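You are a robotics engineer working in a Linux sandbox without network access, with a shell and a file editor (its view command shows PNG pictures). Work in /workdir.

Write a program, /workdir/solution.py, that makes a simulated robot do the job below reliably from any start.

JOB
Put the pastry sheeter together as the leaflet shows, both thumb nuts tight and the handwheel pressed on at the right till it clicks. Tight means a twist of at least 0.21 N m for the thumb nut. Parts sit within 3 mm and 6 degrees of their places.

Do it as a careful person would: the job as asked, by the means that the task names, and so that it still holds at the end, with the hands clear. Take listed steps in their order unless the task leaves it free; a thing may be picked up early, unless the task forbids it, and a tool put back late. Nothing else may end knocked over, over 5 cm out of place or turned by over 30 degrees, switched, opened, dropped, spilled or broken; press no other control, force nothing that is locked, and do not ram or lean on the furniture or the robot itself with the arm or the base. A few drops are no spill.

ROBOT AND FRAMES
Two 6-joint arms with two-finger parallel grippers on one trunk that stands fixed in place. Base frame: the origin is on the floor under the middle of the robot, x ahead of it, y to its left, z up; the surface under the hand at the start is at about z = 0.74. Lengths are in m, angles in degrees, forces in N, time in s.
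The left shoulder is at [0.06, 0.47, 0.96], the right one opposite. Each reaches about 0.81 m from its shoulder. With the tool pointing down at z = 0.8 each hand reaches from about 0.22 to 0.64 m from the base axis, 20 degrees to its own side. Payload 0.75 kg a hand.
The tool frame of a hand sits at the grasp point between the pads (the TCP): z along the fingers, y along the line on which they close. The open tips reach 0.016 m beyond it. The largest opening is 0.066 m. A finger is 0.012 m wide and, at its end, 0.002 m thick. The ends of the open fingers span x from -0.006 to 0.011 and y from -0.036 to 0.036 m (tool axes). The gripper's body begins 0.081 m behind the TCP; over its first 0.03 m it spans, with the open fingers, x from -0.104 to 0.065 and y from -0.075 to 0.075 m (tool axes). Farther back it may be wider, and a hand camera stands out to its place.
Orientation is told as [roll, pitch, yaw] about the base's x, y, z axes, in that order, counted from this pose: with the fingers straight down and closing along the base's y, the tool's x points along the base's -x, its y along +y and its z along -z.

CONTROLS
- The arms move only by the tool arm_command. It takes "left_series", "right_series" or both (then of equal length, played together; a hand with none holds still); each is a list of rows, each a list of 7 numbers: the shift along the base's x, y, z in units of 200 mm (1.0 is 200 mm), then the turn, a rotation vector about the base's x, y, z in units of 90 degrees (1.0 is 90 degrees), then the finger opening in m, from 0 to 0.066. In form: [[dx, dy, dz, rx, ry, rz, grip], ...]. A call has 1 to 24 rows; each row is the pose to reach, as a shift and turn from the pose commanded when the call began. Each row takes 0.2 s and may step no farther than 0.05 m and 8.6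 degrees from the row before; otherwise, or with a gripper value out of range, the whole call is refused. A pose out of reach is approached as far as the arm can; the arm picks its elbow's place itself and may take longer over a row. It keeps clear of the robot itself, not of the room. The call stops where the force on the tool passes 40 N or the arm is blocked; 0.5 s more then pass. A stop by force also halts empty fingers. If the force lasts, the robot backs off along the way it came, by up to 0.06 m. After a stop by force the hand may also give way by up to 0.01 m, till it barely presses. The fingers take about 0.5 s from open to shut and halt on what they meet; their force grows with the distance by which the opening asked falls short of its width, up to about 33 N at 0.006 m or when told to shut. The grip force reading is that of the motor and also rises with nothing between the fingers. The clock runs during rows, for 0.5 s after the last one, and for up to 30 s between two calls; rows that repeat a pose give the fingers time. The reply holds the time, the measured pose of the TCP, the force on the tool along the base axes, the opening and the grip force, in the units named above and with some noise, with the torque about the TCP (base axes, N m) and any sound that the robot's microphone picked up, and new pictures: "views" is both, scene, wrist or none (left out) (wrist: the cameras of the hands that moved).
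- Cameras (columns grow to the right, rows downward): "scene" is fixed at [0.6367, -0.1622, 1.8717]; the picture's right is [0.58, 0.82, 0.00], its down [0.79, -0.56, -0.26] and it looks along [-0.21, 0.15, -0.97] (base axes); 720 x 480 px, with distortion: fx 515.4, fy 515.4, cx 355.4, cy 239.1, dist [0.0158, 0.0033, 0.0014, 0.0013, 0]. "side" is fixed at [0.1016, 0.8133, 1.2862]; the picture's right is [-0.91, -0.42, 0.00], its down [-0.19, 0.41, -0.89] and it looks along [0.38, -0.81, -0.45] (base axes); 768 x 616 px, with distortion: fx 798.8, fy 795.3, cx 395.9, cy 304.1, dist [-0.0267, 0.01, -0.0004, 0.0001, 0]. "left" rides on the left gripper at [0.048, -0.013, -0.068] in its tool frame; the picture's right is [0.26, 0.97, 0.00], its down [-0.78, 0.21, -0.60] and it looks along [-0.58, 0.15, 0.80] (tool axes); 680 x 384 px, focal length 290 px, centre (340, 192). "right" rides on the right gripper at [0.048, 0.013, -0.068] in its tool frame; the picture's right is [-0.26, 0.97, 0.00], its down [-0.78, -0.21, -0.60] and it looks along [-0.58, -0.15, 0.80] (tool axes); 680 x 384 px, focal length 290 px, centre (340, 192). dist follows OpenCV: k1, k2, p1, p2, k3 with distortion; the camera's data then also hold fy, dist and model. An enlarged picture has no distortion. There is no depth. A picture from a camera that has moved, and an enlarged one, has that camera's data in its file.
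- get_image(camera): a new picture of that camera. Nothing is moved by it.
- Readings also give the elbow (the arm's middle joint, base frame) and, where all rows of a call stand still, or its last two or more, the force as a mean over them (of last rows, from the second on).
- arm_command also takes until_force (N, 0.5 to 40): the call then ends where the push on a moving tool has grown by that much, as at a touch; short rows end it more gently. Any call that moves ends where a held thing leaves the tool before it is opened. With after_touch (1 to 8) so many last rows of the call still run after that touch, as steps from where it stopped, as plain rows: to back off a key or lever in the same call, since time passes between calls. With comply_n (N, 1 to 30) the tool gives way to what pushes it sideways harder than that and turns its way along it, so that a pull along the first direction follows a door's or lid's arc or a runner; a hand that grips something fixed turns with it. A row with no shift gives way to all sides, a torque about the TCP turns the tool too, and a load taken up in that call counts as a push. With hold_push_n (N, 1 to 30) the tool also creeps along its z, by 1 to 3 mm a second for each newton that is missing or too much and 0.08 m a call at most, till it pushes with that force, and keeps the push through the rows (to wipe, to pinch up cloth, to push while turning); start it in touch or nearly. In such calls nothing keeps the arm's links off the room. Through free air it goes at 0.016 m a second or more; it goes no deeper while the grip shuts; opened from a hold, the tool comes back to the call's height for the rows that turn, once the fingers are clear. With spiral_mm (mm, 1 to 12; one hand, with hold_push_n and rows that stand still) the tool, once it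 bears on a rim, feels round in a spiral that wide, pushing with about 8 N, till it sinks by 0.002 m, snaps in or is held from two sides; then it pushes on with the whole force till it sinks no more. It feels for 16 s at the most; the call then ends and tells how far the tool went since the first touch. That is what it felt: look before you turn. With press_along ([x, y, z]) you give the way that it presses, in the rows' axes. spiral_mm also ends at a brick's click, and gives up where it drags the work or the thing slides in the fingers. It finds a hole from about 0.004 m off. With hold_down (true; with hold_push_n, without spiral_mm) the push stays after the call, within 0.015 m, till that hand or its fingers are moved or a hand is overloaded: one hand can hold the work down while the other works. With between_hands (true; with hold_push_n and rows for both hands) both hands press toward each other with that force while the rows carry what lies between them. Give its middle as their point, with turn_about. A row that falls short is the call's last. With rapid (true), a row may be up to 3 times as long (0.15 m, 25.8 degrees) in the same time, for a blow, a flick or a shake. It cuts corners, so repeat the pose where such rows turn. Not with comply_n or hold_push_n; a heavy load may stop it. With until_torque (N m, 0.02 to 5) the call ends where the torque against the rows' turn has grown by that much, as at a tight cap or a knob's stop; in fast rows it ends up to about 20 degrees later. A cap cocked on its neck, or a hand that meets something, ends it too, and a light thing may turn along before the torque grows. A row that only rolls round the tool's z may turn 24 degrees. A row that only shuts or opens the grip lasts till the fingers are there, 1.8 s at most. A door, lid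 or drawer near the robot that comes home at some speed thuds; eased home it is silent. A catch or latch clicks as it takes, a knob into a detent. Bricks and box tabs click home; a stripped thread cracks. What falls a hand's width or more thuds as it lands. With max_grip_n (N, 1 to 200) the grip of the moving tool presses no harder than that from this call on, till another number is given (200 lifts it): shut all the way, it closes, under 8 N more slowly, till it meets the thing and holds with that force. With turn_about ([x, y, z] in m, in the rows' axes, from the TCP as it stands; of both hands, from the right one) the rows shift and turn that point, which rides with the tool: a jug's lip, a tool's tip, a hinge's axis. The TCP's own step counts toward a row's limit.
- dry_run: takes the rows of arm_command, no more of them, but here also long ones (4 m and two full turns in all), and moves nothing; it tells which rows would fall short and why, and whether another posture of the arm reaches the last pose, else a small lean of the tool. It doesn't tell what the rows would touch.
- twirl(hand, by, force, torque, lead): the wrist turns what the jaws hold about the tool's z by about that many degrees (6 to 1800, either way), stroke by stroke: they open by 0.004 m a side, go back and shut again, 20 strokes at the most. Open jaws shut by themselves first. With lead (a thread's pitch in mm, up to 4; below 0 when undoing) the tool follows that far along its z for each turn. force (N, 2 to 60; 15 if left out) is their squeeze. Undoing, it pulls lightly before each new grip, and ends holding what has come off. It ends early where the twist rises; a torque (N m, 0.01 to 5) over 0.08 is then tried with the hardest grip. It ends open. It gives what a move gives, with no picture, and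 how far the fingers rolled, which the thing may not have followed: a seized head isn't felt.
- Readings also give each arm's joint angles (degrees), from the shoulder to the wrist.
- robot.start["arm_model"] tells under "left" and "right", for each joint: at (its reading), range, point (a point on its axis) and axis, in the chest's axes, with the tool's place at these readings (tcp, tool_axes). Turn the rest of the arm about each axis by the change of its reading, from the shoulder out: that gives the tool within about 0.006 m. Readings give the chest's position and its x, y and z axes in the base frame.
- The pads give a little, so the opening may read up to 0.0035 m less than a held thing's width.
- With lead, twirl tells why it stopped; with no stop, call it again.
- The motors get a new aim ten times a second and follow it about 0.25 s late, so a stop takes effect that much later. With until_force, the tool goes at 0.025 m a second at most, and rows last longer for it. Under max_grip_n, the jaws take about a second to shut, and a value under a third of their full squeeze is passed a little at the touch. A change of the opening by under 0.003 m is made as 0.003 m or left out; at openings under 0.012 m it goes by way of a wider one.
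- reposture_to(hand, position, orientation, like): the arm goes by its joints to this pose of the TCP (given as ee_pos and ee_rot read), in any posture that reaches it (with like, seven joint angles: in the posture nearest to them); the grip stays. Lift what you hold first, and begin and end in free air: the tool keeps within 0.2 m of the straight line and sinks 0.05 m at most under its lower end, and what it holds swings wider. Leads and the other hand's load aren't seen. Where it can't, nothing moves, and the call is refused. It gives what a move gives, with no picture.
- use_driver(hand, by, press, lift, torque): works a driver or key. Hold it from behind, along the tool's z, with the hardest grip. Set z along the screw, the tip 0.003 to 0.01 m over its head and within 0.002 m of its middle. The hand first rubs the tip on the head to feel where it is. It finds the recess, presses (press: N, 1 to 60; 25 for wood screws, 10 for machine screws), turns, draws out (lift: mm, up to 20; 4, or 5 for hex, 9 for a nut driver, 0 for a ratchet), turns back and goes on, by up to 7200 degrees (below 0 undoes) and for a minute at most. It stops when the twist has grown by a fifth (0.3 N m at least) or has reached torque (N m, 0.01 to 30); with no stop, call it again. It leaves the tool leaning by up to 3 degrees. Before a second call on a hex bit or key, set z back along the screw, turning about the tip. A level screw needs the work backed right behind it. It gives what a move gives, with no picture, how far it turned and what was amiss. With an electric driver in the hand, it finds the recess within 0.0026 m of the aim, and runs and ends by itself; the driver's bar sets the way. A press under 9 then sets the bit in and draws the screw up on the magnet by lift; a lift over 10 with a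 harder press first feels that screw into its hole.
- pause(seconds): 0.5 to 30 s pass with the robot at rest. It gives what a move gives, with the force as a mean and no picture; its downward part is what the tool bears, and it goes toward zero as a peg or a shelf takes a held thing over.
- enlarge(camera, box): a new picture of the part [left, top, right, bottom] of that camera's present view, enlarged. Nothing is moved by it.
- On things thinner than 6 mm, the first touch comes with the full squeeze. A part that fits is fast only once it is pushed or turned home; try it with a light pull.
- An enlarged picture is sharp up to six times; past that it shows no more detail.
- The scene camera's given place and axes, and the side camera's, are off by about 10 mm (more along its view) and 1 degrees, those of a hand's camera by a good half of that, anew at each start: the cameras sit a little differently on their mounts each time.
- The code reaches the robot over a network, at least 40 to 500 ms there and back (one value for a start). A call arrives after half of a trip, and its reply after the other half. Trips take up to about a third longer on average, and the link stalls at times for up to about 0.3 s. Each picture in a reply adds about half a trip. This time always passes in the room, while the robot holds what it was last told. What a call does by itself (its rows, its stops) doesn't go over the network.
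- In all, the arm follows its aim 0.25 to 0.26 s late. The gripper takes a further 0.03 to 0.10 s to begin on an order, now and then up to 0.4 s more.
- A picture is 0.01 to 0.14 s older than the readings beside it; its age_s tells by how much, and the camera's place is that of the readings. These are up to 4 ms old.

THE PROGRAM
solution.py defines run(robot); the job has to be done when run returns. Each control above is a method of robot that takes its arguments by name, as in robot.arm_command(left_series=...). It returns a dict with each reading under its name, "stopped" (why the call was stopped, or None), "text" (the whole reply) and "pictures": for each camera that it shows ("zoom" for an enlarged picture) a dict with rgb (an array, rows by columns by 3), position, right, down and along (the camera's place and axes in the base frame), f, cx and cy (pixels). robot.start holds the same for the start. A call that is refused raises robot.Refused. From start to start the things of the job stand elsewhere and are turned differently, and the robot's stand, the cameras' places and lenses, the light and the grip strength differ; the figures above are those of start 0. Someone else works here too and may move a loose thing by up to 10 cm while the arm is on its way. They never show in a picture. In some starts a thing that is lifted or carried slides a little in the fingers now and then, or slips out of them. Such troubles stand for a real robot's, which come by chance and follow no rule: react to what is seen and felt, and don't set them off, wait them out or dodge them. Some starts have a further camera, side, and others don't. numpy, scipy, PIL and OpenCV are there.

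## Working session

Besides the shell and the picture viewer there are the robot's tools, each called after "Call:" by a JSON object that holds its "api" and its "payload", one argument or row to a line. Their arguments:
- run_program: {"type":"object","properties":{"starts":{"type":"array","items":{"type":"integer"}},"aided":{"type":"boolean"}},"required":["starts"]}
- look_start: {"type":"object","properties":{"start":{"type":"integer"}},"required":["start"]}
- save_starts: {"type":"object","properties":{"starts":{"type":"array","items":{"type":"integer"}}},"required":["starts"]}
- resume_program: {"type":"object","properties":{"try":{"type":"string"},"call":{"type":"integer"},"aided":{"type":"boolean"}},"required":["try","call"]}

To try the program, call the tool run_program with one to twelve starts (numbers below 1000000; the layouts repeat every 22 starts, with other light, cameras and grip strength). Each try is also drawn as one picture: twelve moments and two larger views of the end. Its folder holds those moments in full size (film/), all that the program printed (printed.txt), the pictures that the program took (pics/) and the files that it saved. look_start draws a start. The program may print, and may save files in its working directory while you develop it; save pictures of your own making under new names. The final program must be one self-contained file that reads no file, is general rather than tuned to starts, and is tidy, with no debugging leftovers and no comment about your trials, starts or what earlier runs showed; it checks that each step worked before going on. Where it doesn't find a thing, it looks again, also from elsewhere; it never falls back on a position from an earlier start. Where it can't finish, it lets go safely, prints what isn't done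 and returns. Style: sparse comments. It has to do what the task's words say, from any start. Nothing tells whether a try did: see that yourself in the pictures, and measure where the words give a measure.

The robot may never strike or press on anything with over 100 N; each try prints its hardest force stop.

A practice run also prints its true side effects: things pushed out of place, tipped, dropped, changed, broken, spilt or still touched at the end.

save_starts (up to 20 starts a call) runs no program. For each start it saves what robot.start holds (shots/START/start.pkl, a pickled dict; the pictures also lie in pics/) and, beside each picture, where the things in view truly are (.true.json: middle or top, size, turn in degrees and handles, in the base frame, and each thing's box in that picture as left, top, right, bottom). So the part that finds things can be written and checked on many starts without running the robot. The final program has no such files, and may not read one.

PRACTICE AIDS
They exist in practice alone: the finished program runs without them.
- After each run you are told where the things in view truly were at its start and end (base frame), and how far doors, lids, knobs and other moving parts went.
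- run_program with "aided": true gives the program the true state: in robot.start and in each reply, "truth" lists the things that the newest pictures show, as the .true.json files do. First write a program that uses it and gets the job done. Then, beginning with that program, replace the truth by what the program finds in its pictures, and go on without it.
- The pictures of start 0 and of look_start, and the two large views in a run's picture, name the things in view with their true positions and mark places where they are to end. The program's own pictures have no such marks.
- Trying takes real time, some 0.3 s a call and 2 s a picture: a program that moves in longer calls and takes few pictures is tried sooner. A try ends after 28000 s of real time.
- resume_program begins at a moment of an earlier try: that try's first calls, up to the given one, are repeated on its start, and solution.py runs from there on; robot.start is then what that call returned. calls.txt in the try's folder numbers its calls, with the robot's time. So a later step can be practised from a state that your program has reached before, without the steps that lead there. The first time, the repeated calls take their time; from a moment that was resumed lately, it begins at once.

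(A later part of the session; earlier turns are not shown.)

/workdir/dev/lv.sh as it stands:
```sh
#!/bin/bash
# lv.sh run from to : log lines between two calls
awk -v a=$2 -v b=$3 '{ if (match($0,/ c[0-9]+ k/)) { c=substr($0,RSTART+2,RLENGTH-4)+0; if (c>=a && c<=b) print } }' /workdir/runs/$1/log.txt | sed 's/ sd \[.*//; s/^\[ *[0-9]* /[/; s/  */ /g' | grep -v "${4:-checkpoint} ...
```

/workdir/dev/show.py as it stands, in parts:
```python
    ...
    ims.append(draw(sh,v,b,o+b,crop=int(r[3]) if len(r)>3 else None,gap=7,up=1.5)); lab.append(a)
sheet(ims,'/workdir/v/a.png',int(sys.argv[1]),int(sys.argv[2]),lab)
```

```bash
cd /workdir; cat src/40_parts.py
```

```text
# ---------------------------------------------------------------- the kit

SIDES = (-1, 1)
RESCUE = 8
BENCH = -15 * MM
MAT_X, MAT_Y = (-207, 138), (-428, 428)


def at(x, y, z, R=None):
    return pose(np.array([x, y, z]) * MM, R)


def spins(axis, count):
    return [pose(R=turn(axis * 2 * np.pi * k / count)) for k in range(count)]


def frame_shape():
    s = Shape().box((-85, 85), (-100, 100), (3, 15), 1.7)
    for i, j in itertools.product(SIDES, SIDES):
        s.lathe((62 * i, 78 * j, 0), Z, [(15, 7), (75.1, 7)])
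        s.lathe((62 * i, 78 * j, 0), Z, [(75.1, 3.5), (84, 3.5), (87, 1.2)], rings=[0])
        s.prism(1, (78.1 * j, 91.9 * j), [(12.1 * i, 15), (29.9 * i, 15), (29.9 * i, 134.9),
                                          (13.8 * i, 134.9), (12.1 * i, 131.7)])
        s.box((23.8 * i, 27.1 * i), (30.2 * j, 59.8 * j), (15, 20.7))
    for j in SIDES:
        s.box((-12.1, 12.1), (78.1 * j, 91.9 * j), (15, 40))
        s.lathe((-21 * j, 85 * j, 0), Z, [(134.9, 3.85), (153.6, 3.85), (155.1, 2.9)], rings=[0, 2])
        s.box((-33.4, -29.9), (73.1 * j, 80.5 * j), (90, 130))
        s.box((-42.3, -38.4), (73.1 * j, 84.4 * j), (90, 124))
        s.box((-38.4, -29.9), (80.5 * j, 84.4 * j), (90, 126))
        s.box((-38.4, -33.4), (73.1 * j, 80.5 * j), (90, 94))
    return s.done()


def holder_shape():
    s = Shape()
    for i, j in itertools.product(SIDES, SIDES):
        for x in (10, 90):
            s.solid(list(itertools.product((x + 6.5 * i, x + 10.5 * i), (287 + 83 * j, 293 + 83 * j), (0, 26))))
        s.solid(list(itertools.product((-170 + 2 * i, -170 + 6 * i), (55 * j - 6, 55 * j + 6), (0, 13))))
        s.solid(list(itertools.product((-168, -127), (-190 + 8 * j, -190 + 12 * j), (0, 15))))
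        s.solid(list(itertools.product((-147.5 + 24 * i, -147.5 + 34 * i), (-198, -182), (0, 10))))
    for y in (-300, -375):
        s.solid(list(itertools.product((-163, -157), (y - 3, y + 3), (0, 9))))
    s.solid(list(itertools.product((-100, -49), (205, 375), (0, 7.5))))
    return s.done()


def block_shape(height, notch=None):
    s = Shape(0.35)
    solid = notch or height
    for ends, w in (((-10.35, -7.5), 16.95), ((-7.5, 7.5), 11.5), ((7.5, 10.35), 16.95)):
        s.prism(1, ends, [(x * i, z) for i in SIDES for x, z in ((w - 1.7, 0), (w, 2.3), (w, solid))])
        for i in SIDES if notch else ():
            s.prism(1, ends, [(6.5 * i, notch), (w * i, notch), (w * i, height),
                              (8.35 * i, height), (6.5 * i, height - 3.1)])
    return s.done()


def roller_shape(spline):
    s = Shape().lathe((0, 0, 0), Y, [(-73.4, 16.8), (-71.5, 19), (71.5, 19), (73.4, 16.8)])
    for j in SIDES:
        s.lathe((0, 0, 0), Y * j, [(73.4, 5.95), (99.9, 5.95)])
    if spline:
        s.lathe((0, 0, 0), -Y, [(99.9, 4.2), (112, 4.2), (116, 2.5)], rings=[2])
    return s.done()


def table_shape():
    s = Shape().box((-27.9, 27.9), (-65.9, 65.9), (10, 12.5))
    for i in SIDES:
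        s.box((-27.9, 27.9), (63.4 * i, 65.9 * i), (12.5, 23))
        s.box((24.6 * i, 27 * i), (-60.4, 60.4), (0, 10))
        s.box((-11.8, 11.8), (65.9 * i, 88.8 * i), (10, 12.5))
        s.ring((0, 78 * i, 12.5), Z, 4.3).ring((0, 78 * i, 10), Z, 4.6)
    return s.done()


def pan_shape():
    s = Shape()
    s.solid(list(itertools.product((-19.3, 19.3), (-71.9, 71.9), (0, 2))))
    for i, (out, half, along) in itertools.product(SIDES, ((X, 22.3, 71.9 * Y), (Y, 74.9, 19.3 * X))):
        foot = np.outer(SIDES, along) + i * half * out
        rim, wall = foot + 15.9 * Z, 3 * i * out
        s.solid(np.vstack([foot, rim, foot - wall, rim - wall]))
        s.edge(*foot, -Z, i * out, 2.6)
        s.edge(*rim, Z, i * out, 0.9)
        s.edge(*rim - wall, Z, -i * out, 1.3)
    return s.done()


def bridge_shape():
    s = Shape().box((-30, 30), (-96, 96), (0, 5.8)).box((-7, 7), (-34.8, 34.8), (5.8, 27.7), 2.8)
    return s.ring((-21, 85, 5.8), Z, 4.55).ring((21, -85, 5.8), Z, 4.55).done()


def nut_shape():
    def core(*fineness):
        return Shape(*fineness).lathe((0, 0, 0), Z, [(0, 9), (5, 9)]).ring((0, 0, 18), Z, 4.35).ring((0, 0, 0), Z, 5.35)

    s = core(0.35, 0.45).lathe((0, 0, 0), Z, [(5.8, 14.15), (6.5, 14.8), (17.2, 14.8), (18, 14.15)], rings=[0, 3])
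    teeth = core(0.3, 0.15).lathe((0, 0, 0), Z, [(5.5, 13.2), (6.5, 14.2), (17, 14.2), (18, 13.2)], [], False)
    rim = np.array(spins(Z, 48))[:, :3, 0] * np.resize([15, 14.2], (48, 1))
    normals = unit(np.cross(rim - np.roll(rim, 1, 0), Z))
    for k, out in enumerate(normals):
        for z, face in ((5.5, -Z), (18, Z)):
            teeth.edge(*0.935 * rim[[k - 1, k]] + z * Z, face, unit(face + out))
            teeth.edge(*rim[[k - 1, k]] + z * Z - face, out, unit(face + out))
        if k % 2 == 0:
            teeth.edge(rim[k] + 9 * Z, rim[k] + 14 * Z, out, normals[k + 1])
    s.fine = teeth.done()
    return s.done()


def wheel_shape():
    s = Shape().lathe((0, 0, 0), Y, [(-7, 35), (-4, 38), (4, 38), (7, 35)])
    s.lathe((0, 0, 0), Y, [(7, 11), (15, 11)], rings=[1])
    s.lathe((31, 0, 0), Y, [(-32, 3.7), (-28, 5.8), (-20, 5.8), (-7, 3.5)], rings=[0])
    s.ring((0, 7, 0), Y, 29).ring((0, -7, 0), Y, 29).ring((0, -7.1, 0), Y, 11)
    return s.ring((0, 15, 0), Y, 5.95).done()


FRAME = Body(frame_shape(), pose(), 'frame')
MAT = Body(Shape(2).box(MAT_X, MAT_Y, (-15, 0), 2).done(), pose(), 'mat')
HOLDERS = Body(holder_shape(), pose(), 'holders', 1.5 * MM)
LEAFLET = Body(Shape().prism(1, (-340, 260), [(168, -15), (340, -15), (340, 225), (262, 225)]).done(), pose(), 'leaflet')
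TRUNK = Shape().box((-50, 170), (-592, 592), (600, 822)).done()


class Kind:
    """A kind of part. twins leave it looking the same; downs are the ways it can lie.

    It can be carried by its grasps, and only steered by its guides."""

    def __init__(self, name, colour, shape, twins, downs, holder=None, weight=0.4):
        self.name, self.colour, self.shape, self.twins = name, colour, shape, np.array(twins)
        self.holder, self.weight, self.fall, self.verge = holder, weight, None, 0.02
        self.skin = skin(shape.corners, 2.5 * MM)
        self.small, self.long = shape.radius < 0.035, shape.radius > 0.07
        self.ends = np.outer(SIDES, Y) * shape.high[:, 1].max() * self.long
        self.rests = [self.rest(down) for down in downs]
        self.grasps, self.guides, self.racked, self.leans = [], [], [], []

    def rest(self, down, tip=0 * X):
        R = turn(tip) @ swing(unit(down), -Z)
        return pose(-R @ self.shape.centre * [1, 1, 0] - (self.shape.vertices @ R.T)[:, 2].min() * Z, R)

    def lean_on(self, edge, angle):
        """Adds the poses, tipped up over an edge of its foot, from which it falls on its feet."""
        tipped = self.rest(-self.rests[0][2, :3], np.cross(Z, unit(edge)) * angle * DEG)
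        self.leans += list(self.twins @ inv(self.rests[0]) @ moved(tipped, edge * MM * (1 - np.cos(angle * DEG))))

    def roll_on(self, radius, angles):
        """Adds the poses from which it rolls to its first rest, and keeps those away from the mat's edge."""
        rest, self.verge = self.rests[0], 2 * radius * MM
        self.leans += [inv(rest) @ at(radius * a, 0, 0) @ rest @ pose(R=turn(Y * a)) for a in np.radians(angles)]

    def attitudes(self):
        """Rests with every side down, some 20 degrees apart."""
        downs = [-Z]
        for down in unit(np.random.default_rng(0).normal(size=(1500, 3))):
            if (self.twins[:, :3, :3] @ down @ np.transpose(downs)).max() < np.cos(19 * DEG):
                downs.append(down)
        return [self.rest(down) for down in downs]

    def likeness(self, A, B):
        """The twin of pose A that is turned least from B, and that angle."""
        twins = A @ self.twins
        cosines = (np.einsum('nij,ij->n', twins[:, :3, :3], B[:3, :3]) - 1) / 2
        return twins[cosines.argmax()], np.arccos(np.clip(cosines.max(), -1, 1))

    def headings(self, rest, count):
        """The rest turned about the vertical in count steps, without those that look the same."""
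        poses = []
        for spin in spins(Z, count):
            if not poses or self.likeness(spin @ rest, poses[0])[1] > np.pi / count:
                poses.append(spin @ rest)
            else:
                break
        return poses

    def pinch(self, closing, width, places, tilts, depth=0.0, cost=0.0, down=-Z):
        """Adds grasps whose fingertips reach depth past one of the places. From short of it they feel for the ground."""
        for point, tilt, flip in itertools.product(places, tilts, SIDES):
            y, z = closing * flip, turn(closing * tilt * DEG) @ down
            x = np.cross(y, z)
            T = at(*(np.array(point) + (depth - 16) * z - 3 * x), np.column_stack([x, y, z]))
            points = hand_points((width + 5) * MM)
            if self.shape.distance(apply(T, np.vstack([points, points[::2] - 0.012 * Z]))).min() > 0.8 * MM:
                arm = np.array(point) * MM - self.shape.centre
                droop = self.weight * abs(np.cross(arm, closing)[2]) / 0.06
                self.grasps.append(Grasp(T, width * MM, cost + 15 * norm(arm) + droop ** 2, depth < 0))
        return self


class Part(Body):
    def __init__(self, kind, T):
        super().__init__(kind.shape, T, kind.name)
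        self.kind, self.seat, self.parting, self.score = kind, None, None, 0
        self.failures, self.tries, self.missed = [], 0, False

    @property
    def level(self):
        return np.abs(self.T[2, :3]).max() > np.cos(3 * DEG)


class Grasp:
    def __init__(self, T, width, cost, groping=False):
        self.T, self.width, self.cost, self.groping, self.doubts = T, width, cost, groping, {}


def make_kinds():
    around, leaning, halves = range(-180, 180, 15), range(-60, 61, 15), spins(Z, 2)
    kinds = []
    for name, colour, height, notch, levels in (('lower bearing', 'warm', 26.7, 14.3, (9,)),
                                                ('gap block', 'green', 41, 28.5, (13, 22)),
                                                ('top block', 'black', 26.8, None, (11, 17))):
        block = Kind(name, colour, block_shape(height, notch), halves, (-Z, Y, X, Z))
        block.pinch(Y, 20.7, [(x, 0, z) for x in (-5, 0, 5) for z in levels], around)
        kinds.append(block.pinch(X, 33.9, [(0, 9, height * share) for share in (0.45, 0.7)], around, 3.5, cost=0.5))
    steel = Kind('steel roller', 'steel', roller_shape(True), spins(Y, 24), [-Z], at(10, 290, 22.6), 4.8)
    wood = Kind('wooden roller', 'warm', roller_shape(False),
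                [a @ b for a in spins(Y, 24) for b in halves], [-Z], at(90, 290, 22.6), 3.2)
    for roller, ahead in ((steel, 12), (wood, 20)):
        places = [(0, y, 0) for y in (-ahead, 0, ahead)]
        kinds.append(roller.pinch(X, 37, places, leaning, 8).pinch(X, 37.5, places, leaning, 4, cost=1))
    table = Kind('dough table', 'steel', table_shape(), halves, (-Z, Z, X), weight=1.4)
    table.guides, table.grasps = table.pinch(X, 23.6, [(0, -81, 11)], leaning, 5).grasps, []
    table.pinch(X, 55.5, [(0, y, 8) for y in (0, -20, -40)], around, 2).lean_on(89 * Y, 68)
    for tilt in range(-60, 61, 10):
        table.pinch(Y, 2.5, [(x, -64.65, 14 + 5.2 * abs(np.sin(tilt * DEG))) for x in (-20, 0, 20)],
                    [tilt], cost=1)
    pan = Kind('flour pan', 'warm', pan_shape(), halves, (-Z, Z, X))
    pan.pinch(X, 44.8, [(0, 0, 9), (0, -20, 9)], around, 2.5)
    pan.pinch(X, 44.8, [(0, -35, 12), (0, -50, 12)], leaning, 2.5, cost=0.5)
    pan.pinch(X, 2.6, [(21.1, y, 8) for y in (-20, 0, 20)] + [(21.1, y, 9.5) for y in (-42, 42)], leaning, cost=1)
    pan.pinch(Y, 2.6, [(x, -73.5, 10) for x in (-8, 8)], (-45, 45), cost=RESCUE).lean_on(75 * Y, 68)
    pan.pinch(Z, 15.9, [(-19, 0, 8)], leaning, 5, RESCUE, X).lean_on(22 * X, 58)
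    guard = Kind('finger guard', 'warm', Shape().box((-1.55, 1.55), (-79.6, 79.6), (-22.5, 22.5), 0.5).done(),
                 [a @ b for a in spins(Y, 2) for b in halves], [X, -Z], at(-170, 0, 22.5))
    guard.pinch(X, 3.1, [(0, y, z) for y in (0, -12, -24, -36, -46) for z in (4, 10)], leaning)
    # The hand's camera has to see one end of the guard.
    guard.grasps = [g for g in guard.grasps if apply(inv(g.T), guard.ends - 0.01 * Z)[:, 0].max() < 0.037]
    guard.pinch(Z, 45, [(0, y, 0) for y in (0, 20, 40)], range(-45, 46, 15), -5, RESCUE, X).racked = [guard.holder]
    bridge = Kind('bridge plate', 'steel', bridge_shape(), halves, [-Z, (1, 0, 1.08)], at(-74.5, 290, 8.5), 3.2)
    bridge.pinch(X, 14, [(0, y, 13) for y in (0, -14)], leaning)
    bridge.pinch(Z, 5.8, [(-18, 0, 2.9)], leaning, 0, RESCUE, X).lean_on(30 * X, 58)
    nut = Kind('thumb nut', 'warm', nut_shape(), spins(Z, 24), (-Z, X, Z))
    nut.pinch(Y, 28.5, [(0, 0, 12)], range(-70, 71, 10), 3.5)
    nut.pinch(Y, 28.5, [(0, 0, 9)], range(-180, 180, 10), 3, cost=0.5)
    wheel = Kind('handwheel', 'warm', wheel_shape(), [pose()], [X, Y, (-0.38, -1, 0)], at(-147.6, -190, 38.2), 1.6)
    for tilt in around:
        wheel.pinch(Y, 14, [turn(Y * tilt * DEG) @ Z * 31], [tilt], 2)
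    for spin in spins(Y, 12)[:6]:
        wheel.pinch(spin[:3, 0], 11.6, [(31, -23, 0)], leaning, 5, RESCUE, Y)
        wheel.pinch(spin[:3, 0], 22, [(0, 12.5, 0)], leaning, 1.5, RESCUE, -Y)
    wheel.roll_on(38, (-60, -30, 30, 60))
    return {kind.name: kind for kind in kinds + [table, pan, guard, bridge, nut, wheel]}


class Seat:
    """A place in the sheeter.

    A part goes in along way, meets guides at the distances gates before the end and may slide
    the last drop. It halts short of the end if it then has to be screwed or pressed home.
    lean points to a guide that is taller than the one opposite; along free there are no guides.
    A part that goes in tilted is pushed by snug towards its low side."""

    def __init__(self, kind, label, T, gates, drop=0.0, short=0.0, way=-Z, turns=None, lean=0 * X, free=0 * X,
                 leeway=5, snug=0.0):
        self.kind, self.label, self.T, self.done, self.failures = kind, label, T, False, []
        self.gates, self.drop, self.short = np.atleast_1d(gates) * MM, drop * MM, short * MM
        self.way, self.lean, self.free, self.leeway, self.snug = way, lean * MM, free, leeway * DEG, snug * MM
        self.turns, self.screwed = kind.twins if turns is None else np.array(turns), short > 0 > way[2]
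        self.axle = unit(turn_vector(self.turns[2, :3, :3])) if len(self.turns) >= 24 else 0 * X

    def nearest(self, T):
        """The seated pose that is turned least from T."""
        home = self.kind.likeness(self.T, T)[0]
        if self.axle.any():
            home[:3, :3] = swing(T[:3, :3] @ self.axle, home[:3, :3] @ self.axle) @ T[:3, :3]
        return home

    def distance(self, T):
        """How far a part in pose T still has to go."""
        return (self.T[:3, 3] - T[:3, 3]) @ self.way

    def catches(self, T):
        """Whether a part in pose T is home at one end and held up near the gate at the other."""
        gaps = np.sort(norm(apply(T, self.kind.ends) - apply(self.nearest(T), self.kind.ends), axis=1))
        return gaps[0] < 0.5 * self.gates[0] < gaps[1] < 1.3 * self.gates[0]

    def awkwardness(self, poses):
        """The cost of letting the part go in poses that lean away from the seat's."""
        axis = self.T[:3, :3].T @ self.way
        upright = self.kind.holder is None
        return upright * (np.arccos(np.minimum(poses[:, :3, :3] @ axis @ self.way, 1)) / self.leeway) ** 2


def make_seats(kinds):
    def pair(name, z, entry, drop):
        return [Seat(kinds[name], f'{side} {name}', at(0, 85 * j, z), entry, drop)
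                for side, j in (('left', 1), ('right', -1))]

    def single(name, T, *rest, **more):
        return Seat(kinds[name], name, T, *rest, **more)

    def rocked(axis, pivot, angles):
        """Leaning poses from which a part falls into place."""
        return [a @ moved(pose(), np.r_[0, 0, 0, axis * angle * DEG], np.array(pivot) * MM) @ b
                for angle in angles for a in spins(Z, 2 if angle else 1) for b in spins(Z, 2)]

    return [single('flour pan', at(0, 0, 15), (120, 6), 2.5, turns=rocked(Y, (22.4, 0, 1.5), (0, 7, 14, 21, 28)),
                   free=Y, leeway=11, snug=2),
            *pair('lower bearing', 40, 95, 18),
            single('steel roller', at(0, 0, 60.3), 21.5, 6),
            *pair('gap block', 66.7, 68, 18),
            single('wooden roller', at(0, 0, 101.2), 21.5, 6),
            *pair('top block', 107.7, 27, 12),
            *(Seat(kinds['dough table'], f'{side} dough table', at(x, 0, 65.1), 12, 6,
                   turns=rocked(X, (0, -78, 11), (0, 6, 12))) for side, x in (('back', 62), ('front', -62))),
            single('finger guard', at(-35.9, 0, 116.5), 30, 17, lean=X),
            single('bridge plate', at(0, 0, 135), 20, 6),
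            Seat(kinds['thumb nut'], 'left thumb nut', at(-21, 85, 140.8), 14.3, short=7.3),
            Seat(kinds['thumb nut'], 'right thumb nut', at(21, -85, 140.8), 14.3, short=7.3),
            single('handwheel', at(0, -114.5, 60.3), 16.5, 5, 1, Y, spins(Y, 24))]
```

```bash
cd /workdir; cat > dev/pics.py <<'P'
import sys, glob, cv2, numpy as np, os
run, cols, w = sys.argv[1], int(sys.argv[2]), int(sys.argv[3])
names = []
for a in sys.argv[4:]:
    lo, _, hi = a.partition('-')
    names += [f for f in sorted(glob.glob(f'/workdir/runs/{run}/pics/*.png'), key=lambda f: int(os.path.basename(f).split('_')[0])) if int(lo) <= int(os.path.basename(f).split('_')[0]) <= int(hi or lo)]
h = w * 2 // 3
tiles = []
for f in names:
    im = cv2.imread(f); s = min(w / im.shape[1], h / im.shape[0]); im = cv2.resize(im, None, fx=s, fy=s, interpolation=cv2.INTER_AREA)
    t = np.zeros((h, w, 3), np.uint8); t[:im.shape[0], :im.shape[1]] = im[:h, :w]
    cv2.putText(t, os.path.basename(f)[:-4], (3, 14), 0, 0.5, (0, 0, 0), 3); cv2.putText(t, os.path.basename(f)[:-4], (3, 14), 0, 0.5, (0, 255, 255), 1); tiles.append(t)
while len(tiles) % cols: tiles.append(np.zeros((h, w, 3), np.uint8))
cv2.imwrite('/workdir/v/a.png', np.vstack([np.hstack(tiles[i:i + cols]) for i in range(0, len(tiles), cols)])); print(len(names))
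P
ls runs/050_start1278/pics | grep png | head -125 | tr '\n' ' ' | sed 's/.png//g'; python3 dev/pics.py 050_start1278 5 380 368-408
```

```text
000_left 000_right 000_scene 000_side 007_left 009_left 013_left 014_zoom 020_left 024_left 025_zoom 028_left 034_left 039_right 042_right 046_right 047_zoom 054_right 055_zoom 059_right 060_zoom 063_right 064_zoom 067_right 072_scene 073_zoom 074_zoom 075_zoom 076_zoom 077_zoom 078_zoom 079_zoom 080_zoom 081_zoom 082_zoom 083_zoom 084_zoom 085_zoom 086_zoom 088_zoom 089_zoom 090_zoom 091_zoom 095_right 101_right 102_zoom 103_zoom 107_right 108_zoom 109_zoom 112_right 113_zoom 114_zoom 117_right 118_zoom 119_zoom 122_right 123_zoom 124_zoom 131_right 132_zoom 135_right 136_zoom 138_right 139_zoom 140_zoom 144_right 150_right 151_zoom 152_zoom 153_zoom 157_right 158_zoom 165_zoom 168_right 174_right 175_zoom 179_right 180_zoom 183_right 184_zoom 187_right 188_zoom 191_right 192_zoom 198_right 199_zoom 201_right 202_zoom 205_right 206_zoom 207_zoom 210_right 211_zoom 215_right 220_right 221_zoom 222_zoom 225_right 226_zoom 230_right 231_zoom 235_right 236_zoom 237_zoom 242_right 244_right 245_zoom 247_right 248_zoom 250_right 251_zoom 252_zoom 257_right 258_zoom 261_right 262_zoom 265_right 266_zoom 269_right 270_zoom 276_right 277_zoom 279_right 280_zoom 21
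```

View /workdir/v/a.png

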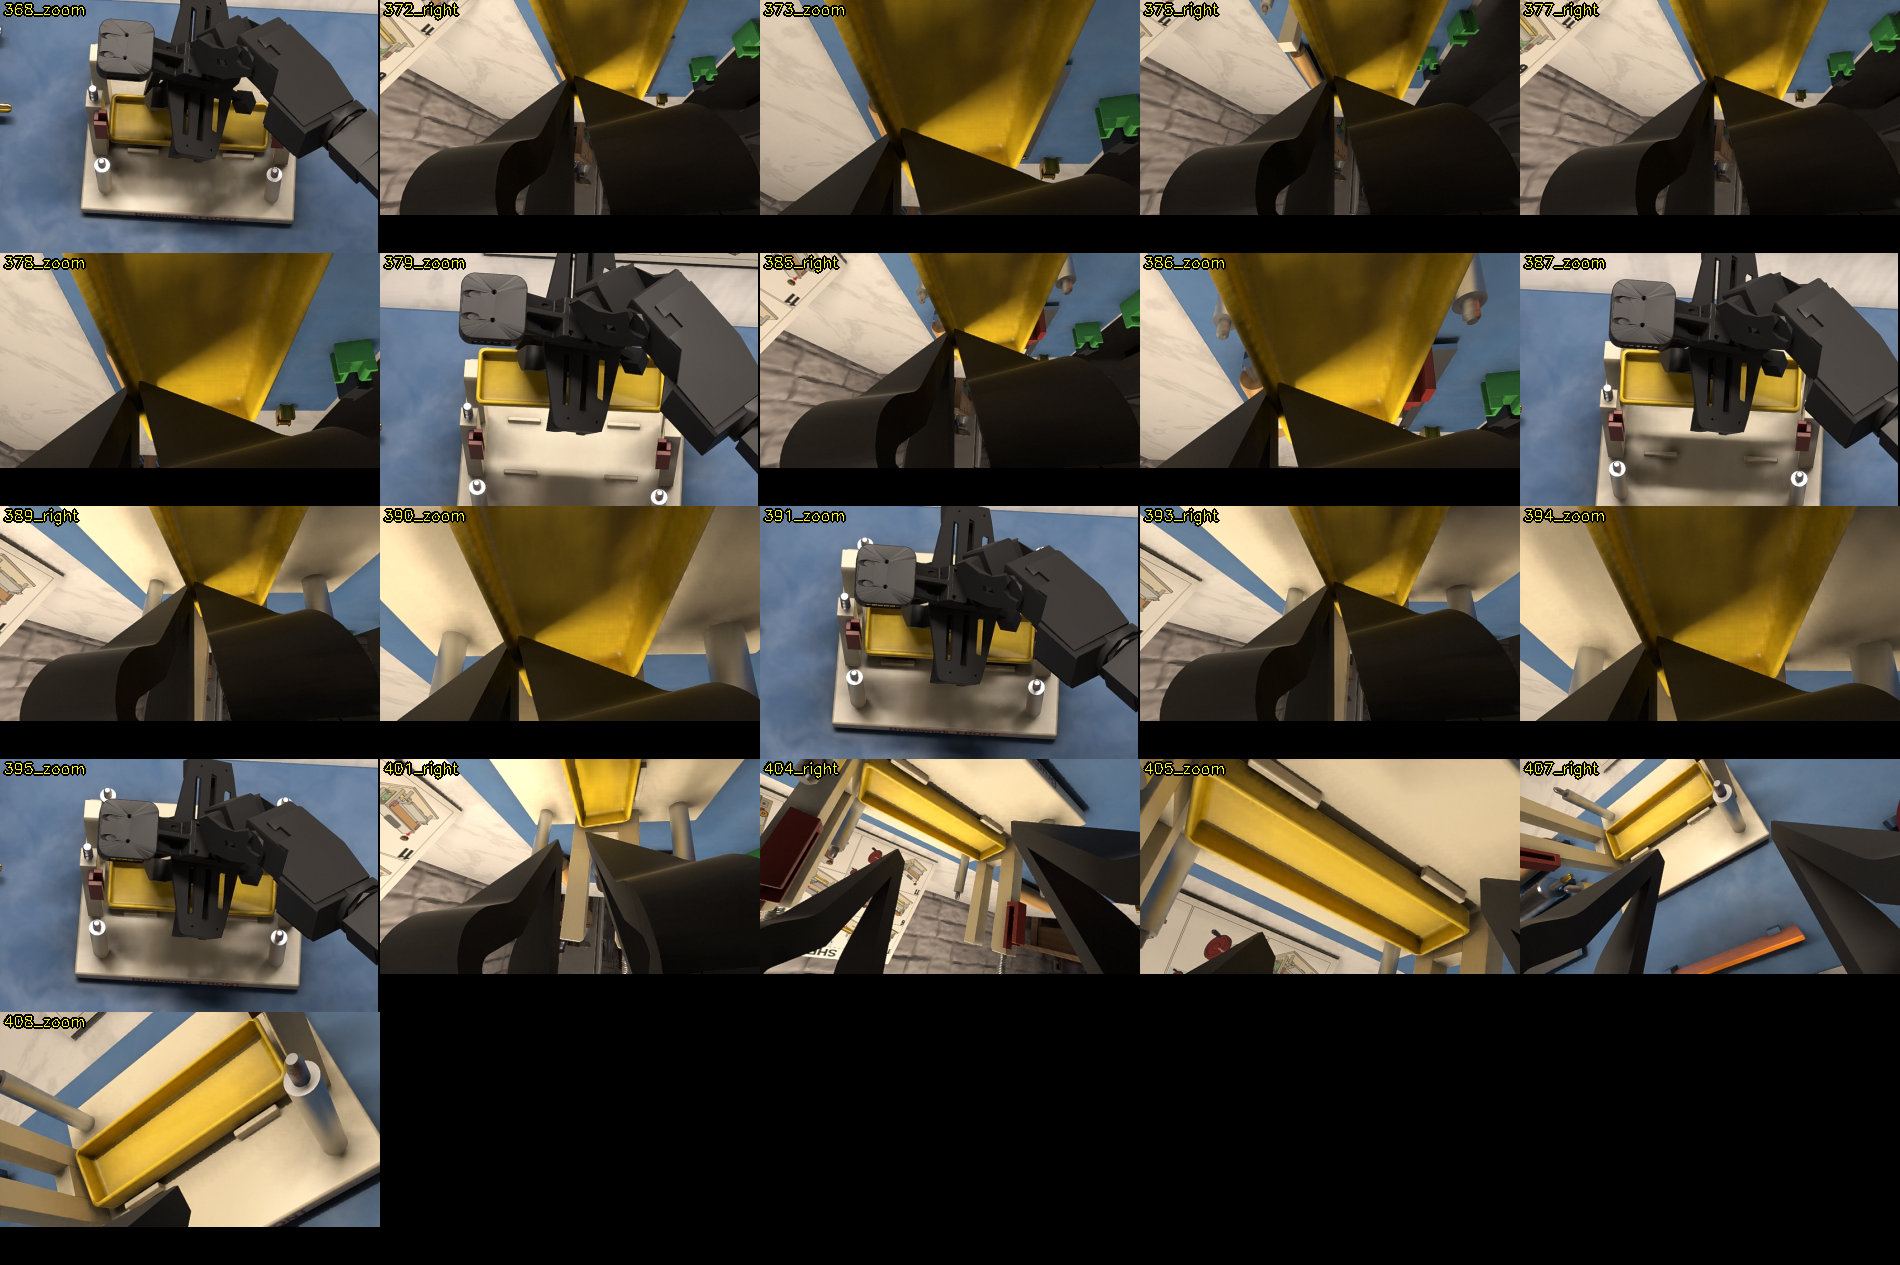

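```bash
cd /workdir; ls runs/050_start1296/film; ls runs/050_start1296/pics | grep png | sort -n | tail -230 | tr '\n' ' ' | sed 's/.png//g;s/_zoom/z/g;s/_right/R/g;s/_left/L/g;s/_scene/S/g'
```

```text
00_0s.png
01_58s.png
02_156s.png
03_266s.png
04_510s.png
05_792s.png
06_1092s.png
07_1332s.png
08_1584s.png
09_1792s.png
10_2014s.png
11_2121s.png
743R 744z 747R 748z 751R 752z 754R 755z 759R 760z 762R 763z 766R 767z 770R 771z 772z 773z 776S 777z 778z 779z 780z 781z 782z 785R 786z 788R 789z 791R 792z 795R 796z 798R 799z 802R 803z 805R 806z 810R 811z 814R 815z 816z 819S 820z 821z 822z 823z 824z 825z 826z 827z 828z 829z 830S 831z 832z 833z 834z 835z 836z 838R 839z 841R 842z 844R 845z 848R 849z 851R 852z 855R 856z 858R 859z 863R 864z 867R 868z 869z 870z 873S 874z 875z 876z 877z 878z 879z 882R 883z 885R 886z 888R 889z 892R 893z 895R 896z 899R 900z 902R 903z 906R 907z 911R 912z 913z 914z 917S 918z 919z 920z 921z 922z 923z 925R 926z 928R 929z 931R 932z 935R 936z 938R 939z 942R 943z 945R 946z 949R 950z 954R 955z 956z 959S 960z 961z 962z 963z 964z 965z 966z 967z 968z 969z 970S 971z 972z 973z 974z 975z 976z 978R 979z 980z 982R 983z 985R 986z 989R 990z 992R 993z 996R 997z 999R 1000z 1001z 1004R 1005z 1009R 1010z 1011z 1012z 1015S 1016z 1017z 1018z 1019z 1020z 1021z 1023R 1024z 1026R 1027z 1029R 1030z 1033R 1034z 1036R 1037z 1040R 1041z 1043R 1044z 1045z 1048R 1049z 1053R 1054z 1055z 1056z 1059S 1060z 1061z 1062z 1063z 1064z 1065z 1067R 1068z 1070R 1071z 1073R 1074z 1077R 1078z 1080R 1081z 1084R 1085z 1087R 1088z 1089z 1092R 1093z 1096R 1097z 1098z 
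```

```bash
cd /workdir; ls runs/050_start1296/pics | grep png | sort -n | head -280 | tail -100 | tr '\n' ' ' | sed 's/.png//g;s/_zoom/z/g;s/_right/R/g;s/_left/L/g;s/_scene/S/g'; python3 dev/pics.py 050_start1296 5 380 685-730
```

```text
506R 507z 509R 510z 515R 516z 519R 520z 528R 529z 530z 533R 534z 541R 542z 543z 548L 549z 555L 556z 557z 559L 560z 568z 573R 574z 579R 580z 581z 583R 584z 594R 595z 596z 599R 604R 605z 606z 609R 610z 611z 614R 615z 616z 622R 623z 624z 630R 631z 632z 636R 642R 643z 644z 648R 649z 651R 652z 654R 655z 656z 660R 661z 662z 664R 665z 666z 671R 672z 675R 676z 677z 679R 687R 688z 690R 692R 694R 695z 702R 703z 710R 711z 717R 719R 720z 725L 726z 727z 731S 732z 733z 734z 735z 736z 737z 740R 741z 743R 744z 16
```

View /workdir/v/a.png

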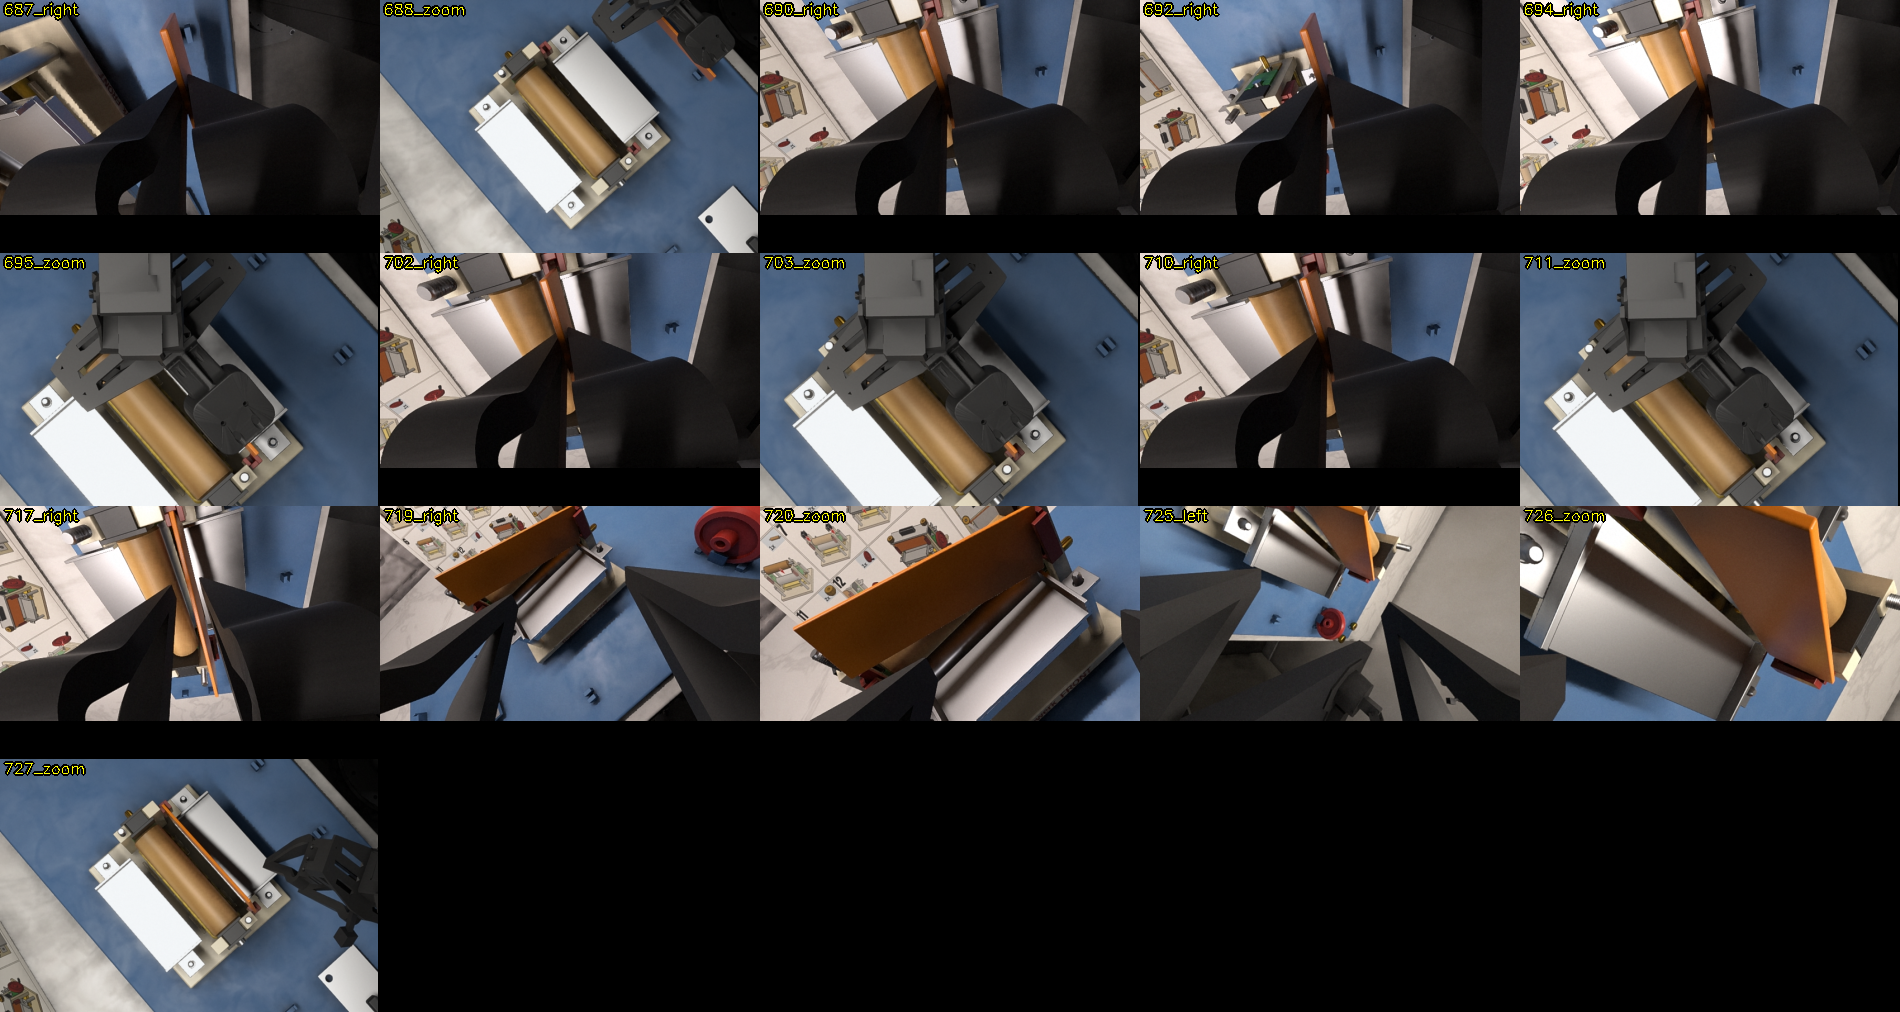

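```bash
cd /workdir; dev/lv.sh 049_start1261 470 560 'checkpoint\|sheeter\|adrift' 150; echo ------; dev/lv.sh 049_start1268 540 620 'checkpoint\|sheeter\|adrift' 150
```

```text
[c470 k174] plan finger guard: right g23 w3 cost 2.0 via 0 [0.0, 1.2] tilt [0, 0] open 16 rel 2 
[c472 k174] recheck finger guard 0.77 0.77 n 196 p=[-169.6 0.5 22.3] r=[-0.1 -0.1 -0.2] by [ 0.34 0.72 -0.08]
[c475 k175] at grasp [ 0.52 -0.44 0.29 -0.05 0.07 0. ]
[c476 k175] shut 2.1 of 3.1 force 33.3 [ 0.34 0.06 0.19 0.04 -0.02 -0.1 ]
[c478 k175] feel 0.85 n 111 slip 1 [-0.42 0.37 -0.26 -0.06 -0.32 -0.29] sway [0. 0. 0. 0. 0. 0.]
[c478 k176] == finger guard
[c479 k177] plan finger guard: right g72 w3 cost 1.2 via 0 [1.2] tilt [0] open 16 rel 2 
[c481 k177] sight right wrong 0.5 score 0.68 n 139 [-0.13 -0.39 0.57 0.02 0.14 -0.03]
[c483 k178] sight right wrong 0.6 score 0.68 n 276 [-0.05 -0.17 0.35 0.04 0. -0.09]
[c486 k179] feel 0.79 n 205 slip 1 [ 0.09 0.06 0.07 -0.22 0.08 -0.11] sway [-0.56 -0.26 -0.14 -0.04 0.46 0.08]
[c487 k181] above [-1.01 0.05 43.44 0.04 -0.06 0.11]
[c488 k181] above [-2.5 0.46 40.37 -0.06 -0.06 0.21]
[c489 k181] above [-2.79 0.34 40. -0.16 0.05 0.01]
[c491 k181] peck [-0.33 1.67 25.25 0.54 -0.17 0.06]
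[c493 k181] feel 0.79 n 226 slip 1 [ 0.15 -0.46 -0.22 0.2 -0.27 0.42] sway [ 0.69 -0.19 0.17 0.34 -0.31 -0.41]
[c494 k183] down 0 [ 0.96 1.12 6.63 0.56 -0.29 -0.29]
[c495 k183] down 5 [ 0.78 0.72 -0.35 0.46 -0.4 -0.2 ]
[c499 k183] sight right wrong 0.5 score 0.64 n 251 [ 0.15 -0.51 -0.41 0.22 -0.01 0.07]
[c499 k184] inspect finger guard 0.77 n 210 [ 0.3 -0.01 0.95 1.93 0.57 -0.72]
[c502 k185] sight right wrong 0.6 score 0.65 n 575 [-0.61 -0.21 -0.19 -0.02 -0.14 -0.01]
[c502 k186] inspect finger guard 0.54 n 540 [ 1.35 -3.66 10.3 13.35 0.73 -1.72]
[c507 k187] sight left wrong 0.5 score 0.74 n 329 [ 0.02 -0.04 0.55 -0.03 -0.06 -0.03]
[c507 k188] inspect finger guard 0.82 n 819 [-0.07 0.63 12.34 14.23 -0.23 -0.18]
[c507 k189] TROUBLE the finger guard does not sit right
[c507 k189] == finger guard
[c508 k190] plan finger guard: left g7 w3 cost 3.2 via 0 [0.2, 2.7] tilt [31, 45] open 16 rel 2 
[c512 k190] recheck finger guard 0.91 0.86 n 225 p=[-36. -0.6 129.7] r=[14.4 0.2 -0.2] by [-0.02 -1.2 0.86]
[c514 k191] at grasp [-0.5 0.47 -1.55 0.49 0.09 0.16]
[c515 k191] shut 2.1 of 3.1 force 32.8 [-0.12 0.05 -1.86 0.29 -0.08 0.06]
[c518 k191] feel 0.84 n 167 slip 1 [-1.32 0.15 -0.96 0.14 -0.03 -0.01] sway [-0.57 0.41 -0.35 0. -0.06 -0. ]
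[c518 k193] == finger guard
[c519 k194] plan finger guard: left g72 w3 cost 2.7 via 0 [2.7] tilt [45] open 16 rel 2 
[c521 k194] sight left wrong 0.5 score 0.75 n 202 [-0.21 0.35 0.63 0.02 -0. 0.02]
[c522 k195] feel 0.86 n 145 slip 1 [ 0.14 -0.04 0.18 0.01 -0.03 0.05] sway [-0.46 -0.06 -0.18 0.02 -0.06 -0.01]
[c523 k197] above [-1.46 -0.35 42. -0.4 -0.35 -0.14]
[c525 k197] peck [ 0.35 -0.5 24.09 0.07 -0.06 -0.13]
[c527 k197] feel 0.80 n 124 slip 1 [-0.18 -0.03 -0.15 0.05 0.02 -0.12] sway [ 0.13 0.05 0.03 -0.05 -0.02 0.06]
[c528 k199] down 0 [ 0.43 -0.19 3.42 -0.14 -0.09 -0.09]
[c532 k199] sight left wrong 0.5 score 0.74 n 263 [-0.11 0.2 0.6 0.05 -0.02 -0.02]
[c532 k200] inspect finger guard 0.81 n 180 [0.64 0.2 0.02 0.32 0.5 0.03]
[c536 k201] sight left wrong 0.6 score 0.68 n 464 [-1.16 0.34 0.22 -0.03 -0.09 -0.02]
[c536 k202] inspect finger guard 0.80 n 405 [ 1.36 -0.88 -0.12 -0.01 -1.23 0.03]
[c536 k203] == bridge plate
[c537 k204] plan bridge plate: left g14 w14 cost 1.4 via 0 [0.6, 0.7] tilt [45, 45] open 27 rel 1 
[c540 k204] recheck bridge plate 0.76 0.76 n 392 p=[-75.5 292.2 7.4] r=[ 0.9 -0.2 -0.2] by [-0.67 1.89 -0.37]
[c542 k205] at grasp [ 0.43 -0.64 1.96 0.04 0.04 0.12]
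[c543 k205] shut 13.5 of 14.0 force 33.3 [ 0.54 -0.55 1.66 0.14 -0.02 0.04]
[c546 k205] feel 0.73 n 243 slip 1 [ 0.28 0.4 -1.64 -0.22 0.74 0.14] sway [0. 0. 0. 0. 0. 0.]
[c546 k206] == bridge plate
[c547 k207] plan bridge plate: left g54 w14 cost 0.7 via 0 [0.7] tilt [46] open 27 rel 1 
[c551 k207] sight left wrong 0.5 score 0.00 n 0 [0. 0. 0. 0. 0. 0.]
[c553 k208] sight left wrong 0.6 score 0.51 n 59 [-0.12 -0. 0.17 -0.05 -0.08 -0.03]
[c557 k209] feel 0.78 n 374 slip 1 [ 0.18 -0. -0.19 -0. 0.07 -0.02] sway [ 0.08 0.97 -0.13 0.06 -0.03 0.07]
[c558 k211] above [ 1.94 -0.67 26.78 -0.16 -0.28 0.26]
[c559 k211] peck [ 0.65 0.14 13.27 -0.29 -0.27 0.25]
------
[c540 k187] sight right wrong 0.5 score 0.78 n 377 [ 0.53 -0.12 -0.21 -0.08 0.29 -0.07]
[c540 k188] inspect front dough table 0.70 n 982 [-0.72 0.27 0.13 0.15 -0.03 -0. ]
[c540 k189] == finger guard
[c541 k190] plan finger guard: right g23 w3 cost 2.0 via 0 [0.0, 1.2] tilt [0, 0] open 16 rel 2 
[c543 k190] recheck finger guard 0.76 0.76 n 178 p=[-169.7 0.1 22.5] r=[-0.2 0. -0.1] by [-0.32 0.02 0.18]
[c546 k191] at grasp [ 0.26 0.16 -0.82 -0.03 -0.06 0.2 ]
[c547 k191] shut 2.1 of 3.1 force 31.1 [ 0.6 0.12 -0.71 0.06 0.03 0.3 ]
[c549 k191] feel 0.84 n 107 slip 1 [ 0.01 0.28 0.04 -0.11 -0.06 -0.04] sway [0. 0. 0. 0. 0. 0.]
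[c549 k192] == finger guard
[c550 k193] plan finger guard: right g72 w3 cost 1.2 via 0 [1.2] tilt [0] open 16 rel 2 
[c552 k193] sight right wrong 0.5 score 0.69 n 180 [-0.24 -0.26 0.62 0.01 -0.02 -0.02]
[c553 k194] feel 0.70 n 169 slip 8 [-0.01 -0.17 -0.04 -0.05 0.02 0.09] sway [-0.36 -0.2 -0.07 0.04 0.15 0. ]
[c554 k196] above [-2.42 0.02 41.16 0.11 -0.02 0.08]
[c556 k196] peck [-0.06 2.07 26.08 0.21 -0.22 0.19]
[c558 k196] feel 0.66 n 132 slip 1 [ 0.39 -0.24 -0.07 -0.21 -0.06 0.35] sway [ 0.4 -0.67 0.13 0.08 -0.01 -0.28]
[c559 k198] down 0 [ 0.55 1.05 4.51 0.25 -0.33 -0.03]
[c560 k198] down 5 [ 0.43 1.31 0.87 0.45 -0.33 0.07]
[c564 k198] sight right wrong 0.5 score 0.66 n 296 [ 0.21 -0.18 0.67 0.01 0.04 0.04]
[c564 k199] inspect finger guard 0.67 n 189 [ 0.26 0.05 2.12 2.61 0.45 -0.47]
[c568 k200] sight right wrong 0.5 score 0.70 n 571 [-0.2 0.18 -0.01 -0.06 -0.06 -0.12]
[c568 k201] inspect finger guard 0.61 n 488 [ 2.74 -4.69 9.68 14.18 1.23 0.5 ]
[c572 k202] sight right wrong 0.5 score 0.69 n 557 [ 0.4 0.69 0.56 -0.03 0.02 -0.04]
[c572 k203] inspect finger guard 0.73 n 886 [-0.19 -0.57 12.21 14.15 -0.28 0.15]
[c572 k204] TROUBLE the finger guard does not sit right
[c572 k204] == finger guard
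[c573 k205] plan finger guard: right g7 w3 cost 3.4 via 0 [0.8, 2.3] tilt [59, 45] open 16 rel 2 
[c577 k205] recheck finger guard 0.81 0.81 n 237 p=[-36.5 -1.1 129.8] r=[14.5 0.3 0.1] by [-0.45 -0.55 1.12]
[c579 k206] at grasp [ 0.37 -1.17 0.41 -0.07 -0.13 -0.02]
[c580 k206] shut 2.1 of 3.1 force 31.4 [ 1.02 -0.91 0.5 0.03 -0.18 -0.1 ]
[c583 k206] feel 0.89 n 254 slip 1 [ 1.2 0.43 1.28 -0.26 0.04 -0.09] sway [-0.35 0.38 -0.12 -0.04 0.02 -0.02]
[c583 k208] == finger guard
[c584 k209] plan finger guard: right g72 w3 cost 2.3 via 0 [2.3] tilt [45] open 16 rel 2 
[c586 k209] sight right wrong 0.5 score 0.71 n 264 [-0.07 0.14 0.46 -0.01 0.03 -0.2 ]
[c587 k210] feel 0.85 n 229 slip 1 [ 1.02 -0.03 1.03 -0.01 -0.17 0.05] sway [-0.72 0.35 -0.23 -0.26 0.01 0.02]
[c588 k212] above [-1.34 -0.95 40.48 -0.23 -0.07 -0.03]
[c590 k212] peck [-0.87 0.87 21.87 0.03 0.08 0.33]
[c592 k212] feel 0.84 n 202 slip 1 [-0.29 -0.05 -0.29 0.01 -0.03 0.06] sway [ 0.3 -0.08 0.05 0. -0.06 -0.01]
[c593 k214] down 0 [-0.81 0.65 1.8 0.08 0.3 0.02]
[c597 k214] sight right wrong 0.5 score 0.67 n 294 [ 0.15 0.49 0.83 -0.17 -0.03 -0.03]
[c597 k215] inspect finger guard 0.82 n 237 [-0.75 -0.18 0.57 -0.59 0.35 0.15]
[c601 k216] sight right wrong 0.6 score 0.70 n 557 [-0.33 -0.1 -0.54 -0.04 -0.17 -0.09]
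[c601 k217] inspect finger guard 0.82 n 460 [-0.66 -0.31 0.02 -0.04 -0.05 0.16]
[c601 k218] == bridge plate
[c602 k219] plan bridge plate: right g32 w14 cost 7.1 via 0 [5.9, 0.5] tilt [45, 45] open 27 rel 1 
[c605 k219] recheck bridge plate 0.76 0.76 n 391 p=[-84.8 292.7 8. ] r=[-0.1 0.2 -4.6] by [-10.45 3.14 1.21]
[c605 k220] plan bridge plate: right g32 w14 cost 5.4 via 0 [4.2, 0.5] tilt [45, 45] open 27 rel 1 
[c607 k220] recheck bridge plate 0.79 0.79 n 397 p=[-84.8 292.2 7.9] r=[-0.1 -0.4 -5. ] by [-0.18 -0.43 1.03]
[c613 k221] at grasp [-0.24 0.89 0.87 0.25 -0.07 -0.03]
[c614 k221] shut 13.5 of 14.0 force 31.0 [ 0.17 0.82 1.01 0.15 -0.2 -0.16]
[c617 k221] feel 0.75 n 257 slip 1 [-0.2 0.39 -0.48 0.38 -0. -0.42] sway [0. 0. 0. 0. 0. 0.]
[c617 k222] == bridge plate
[c618 k223] plan bridge plate: right g54 w14 cost 0.5 via 0 [0.5] tilt [45] open 27 rel 1 
```

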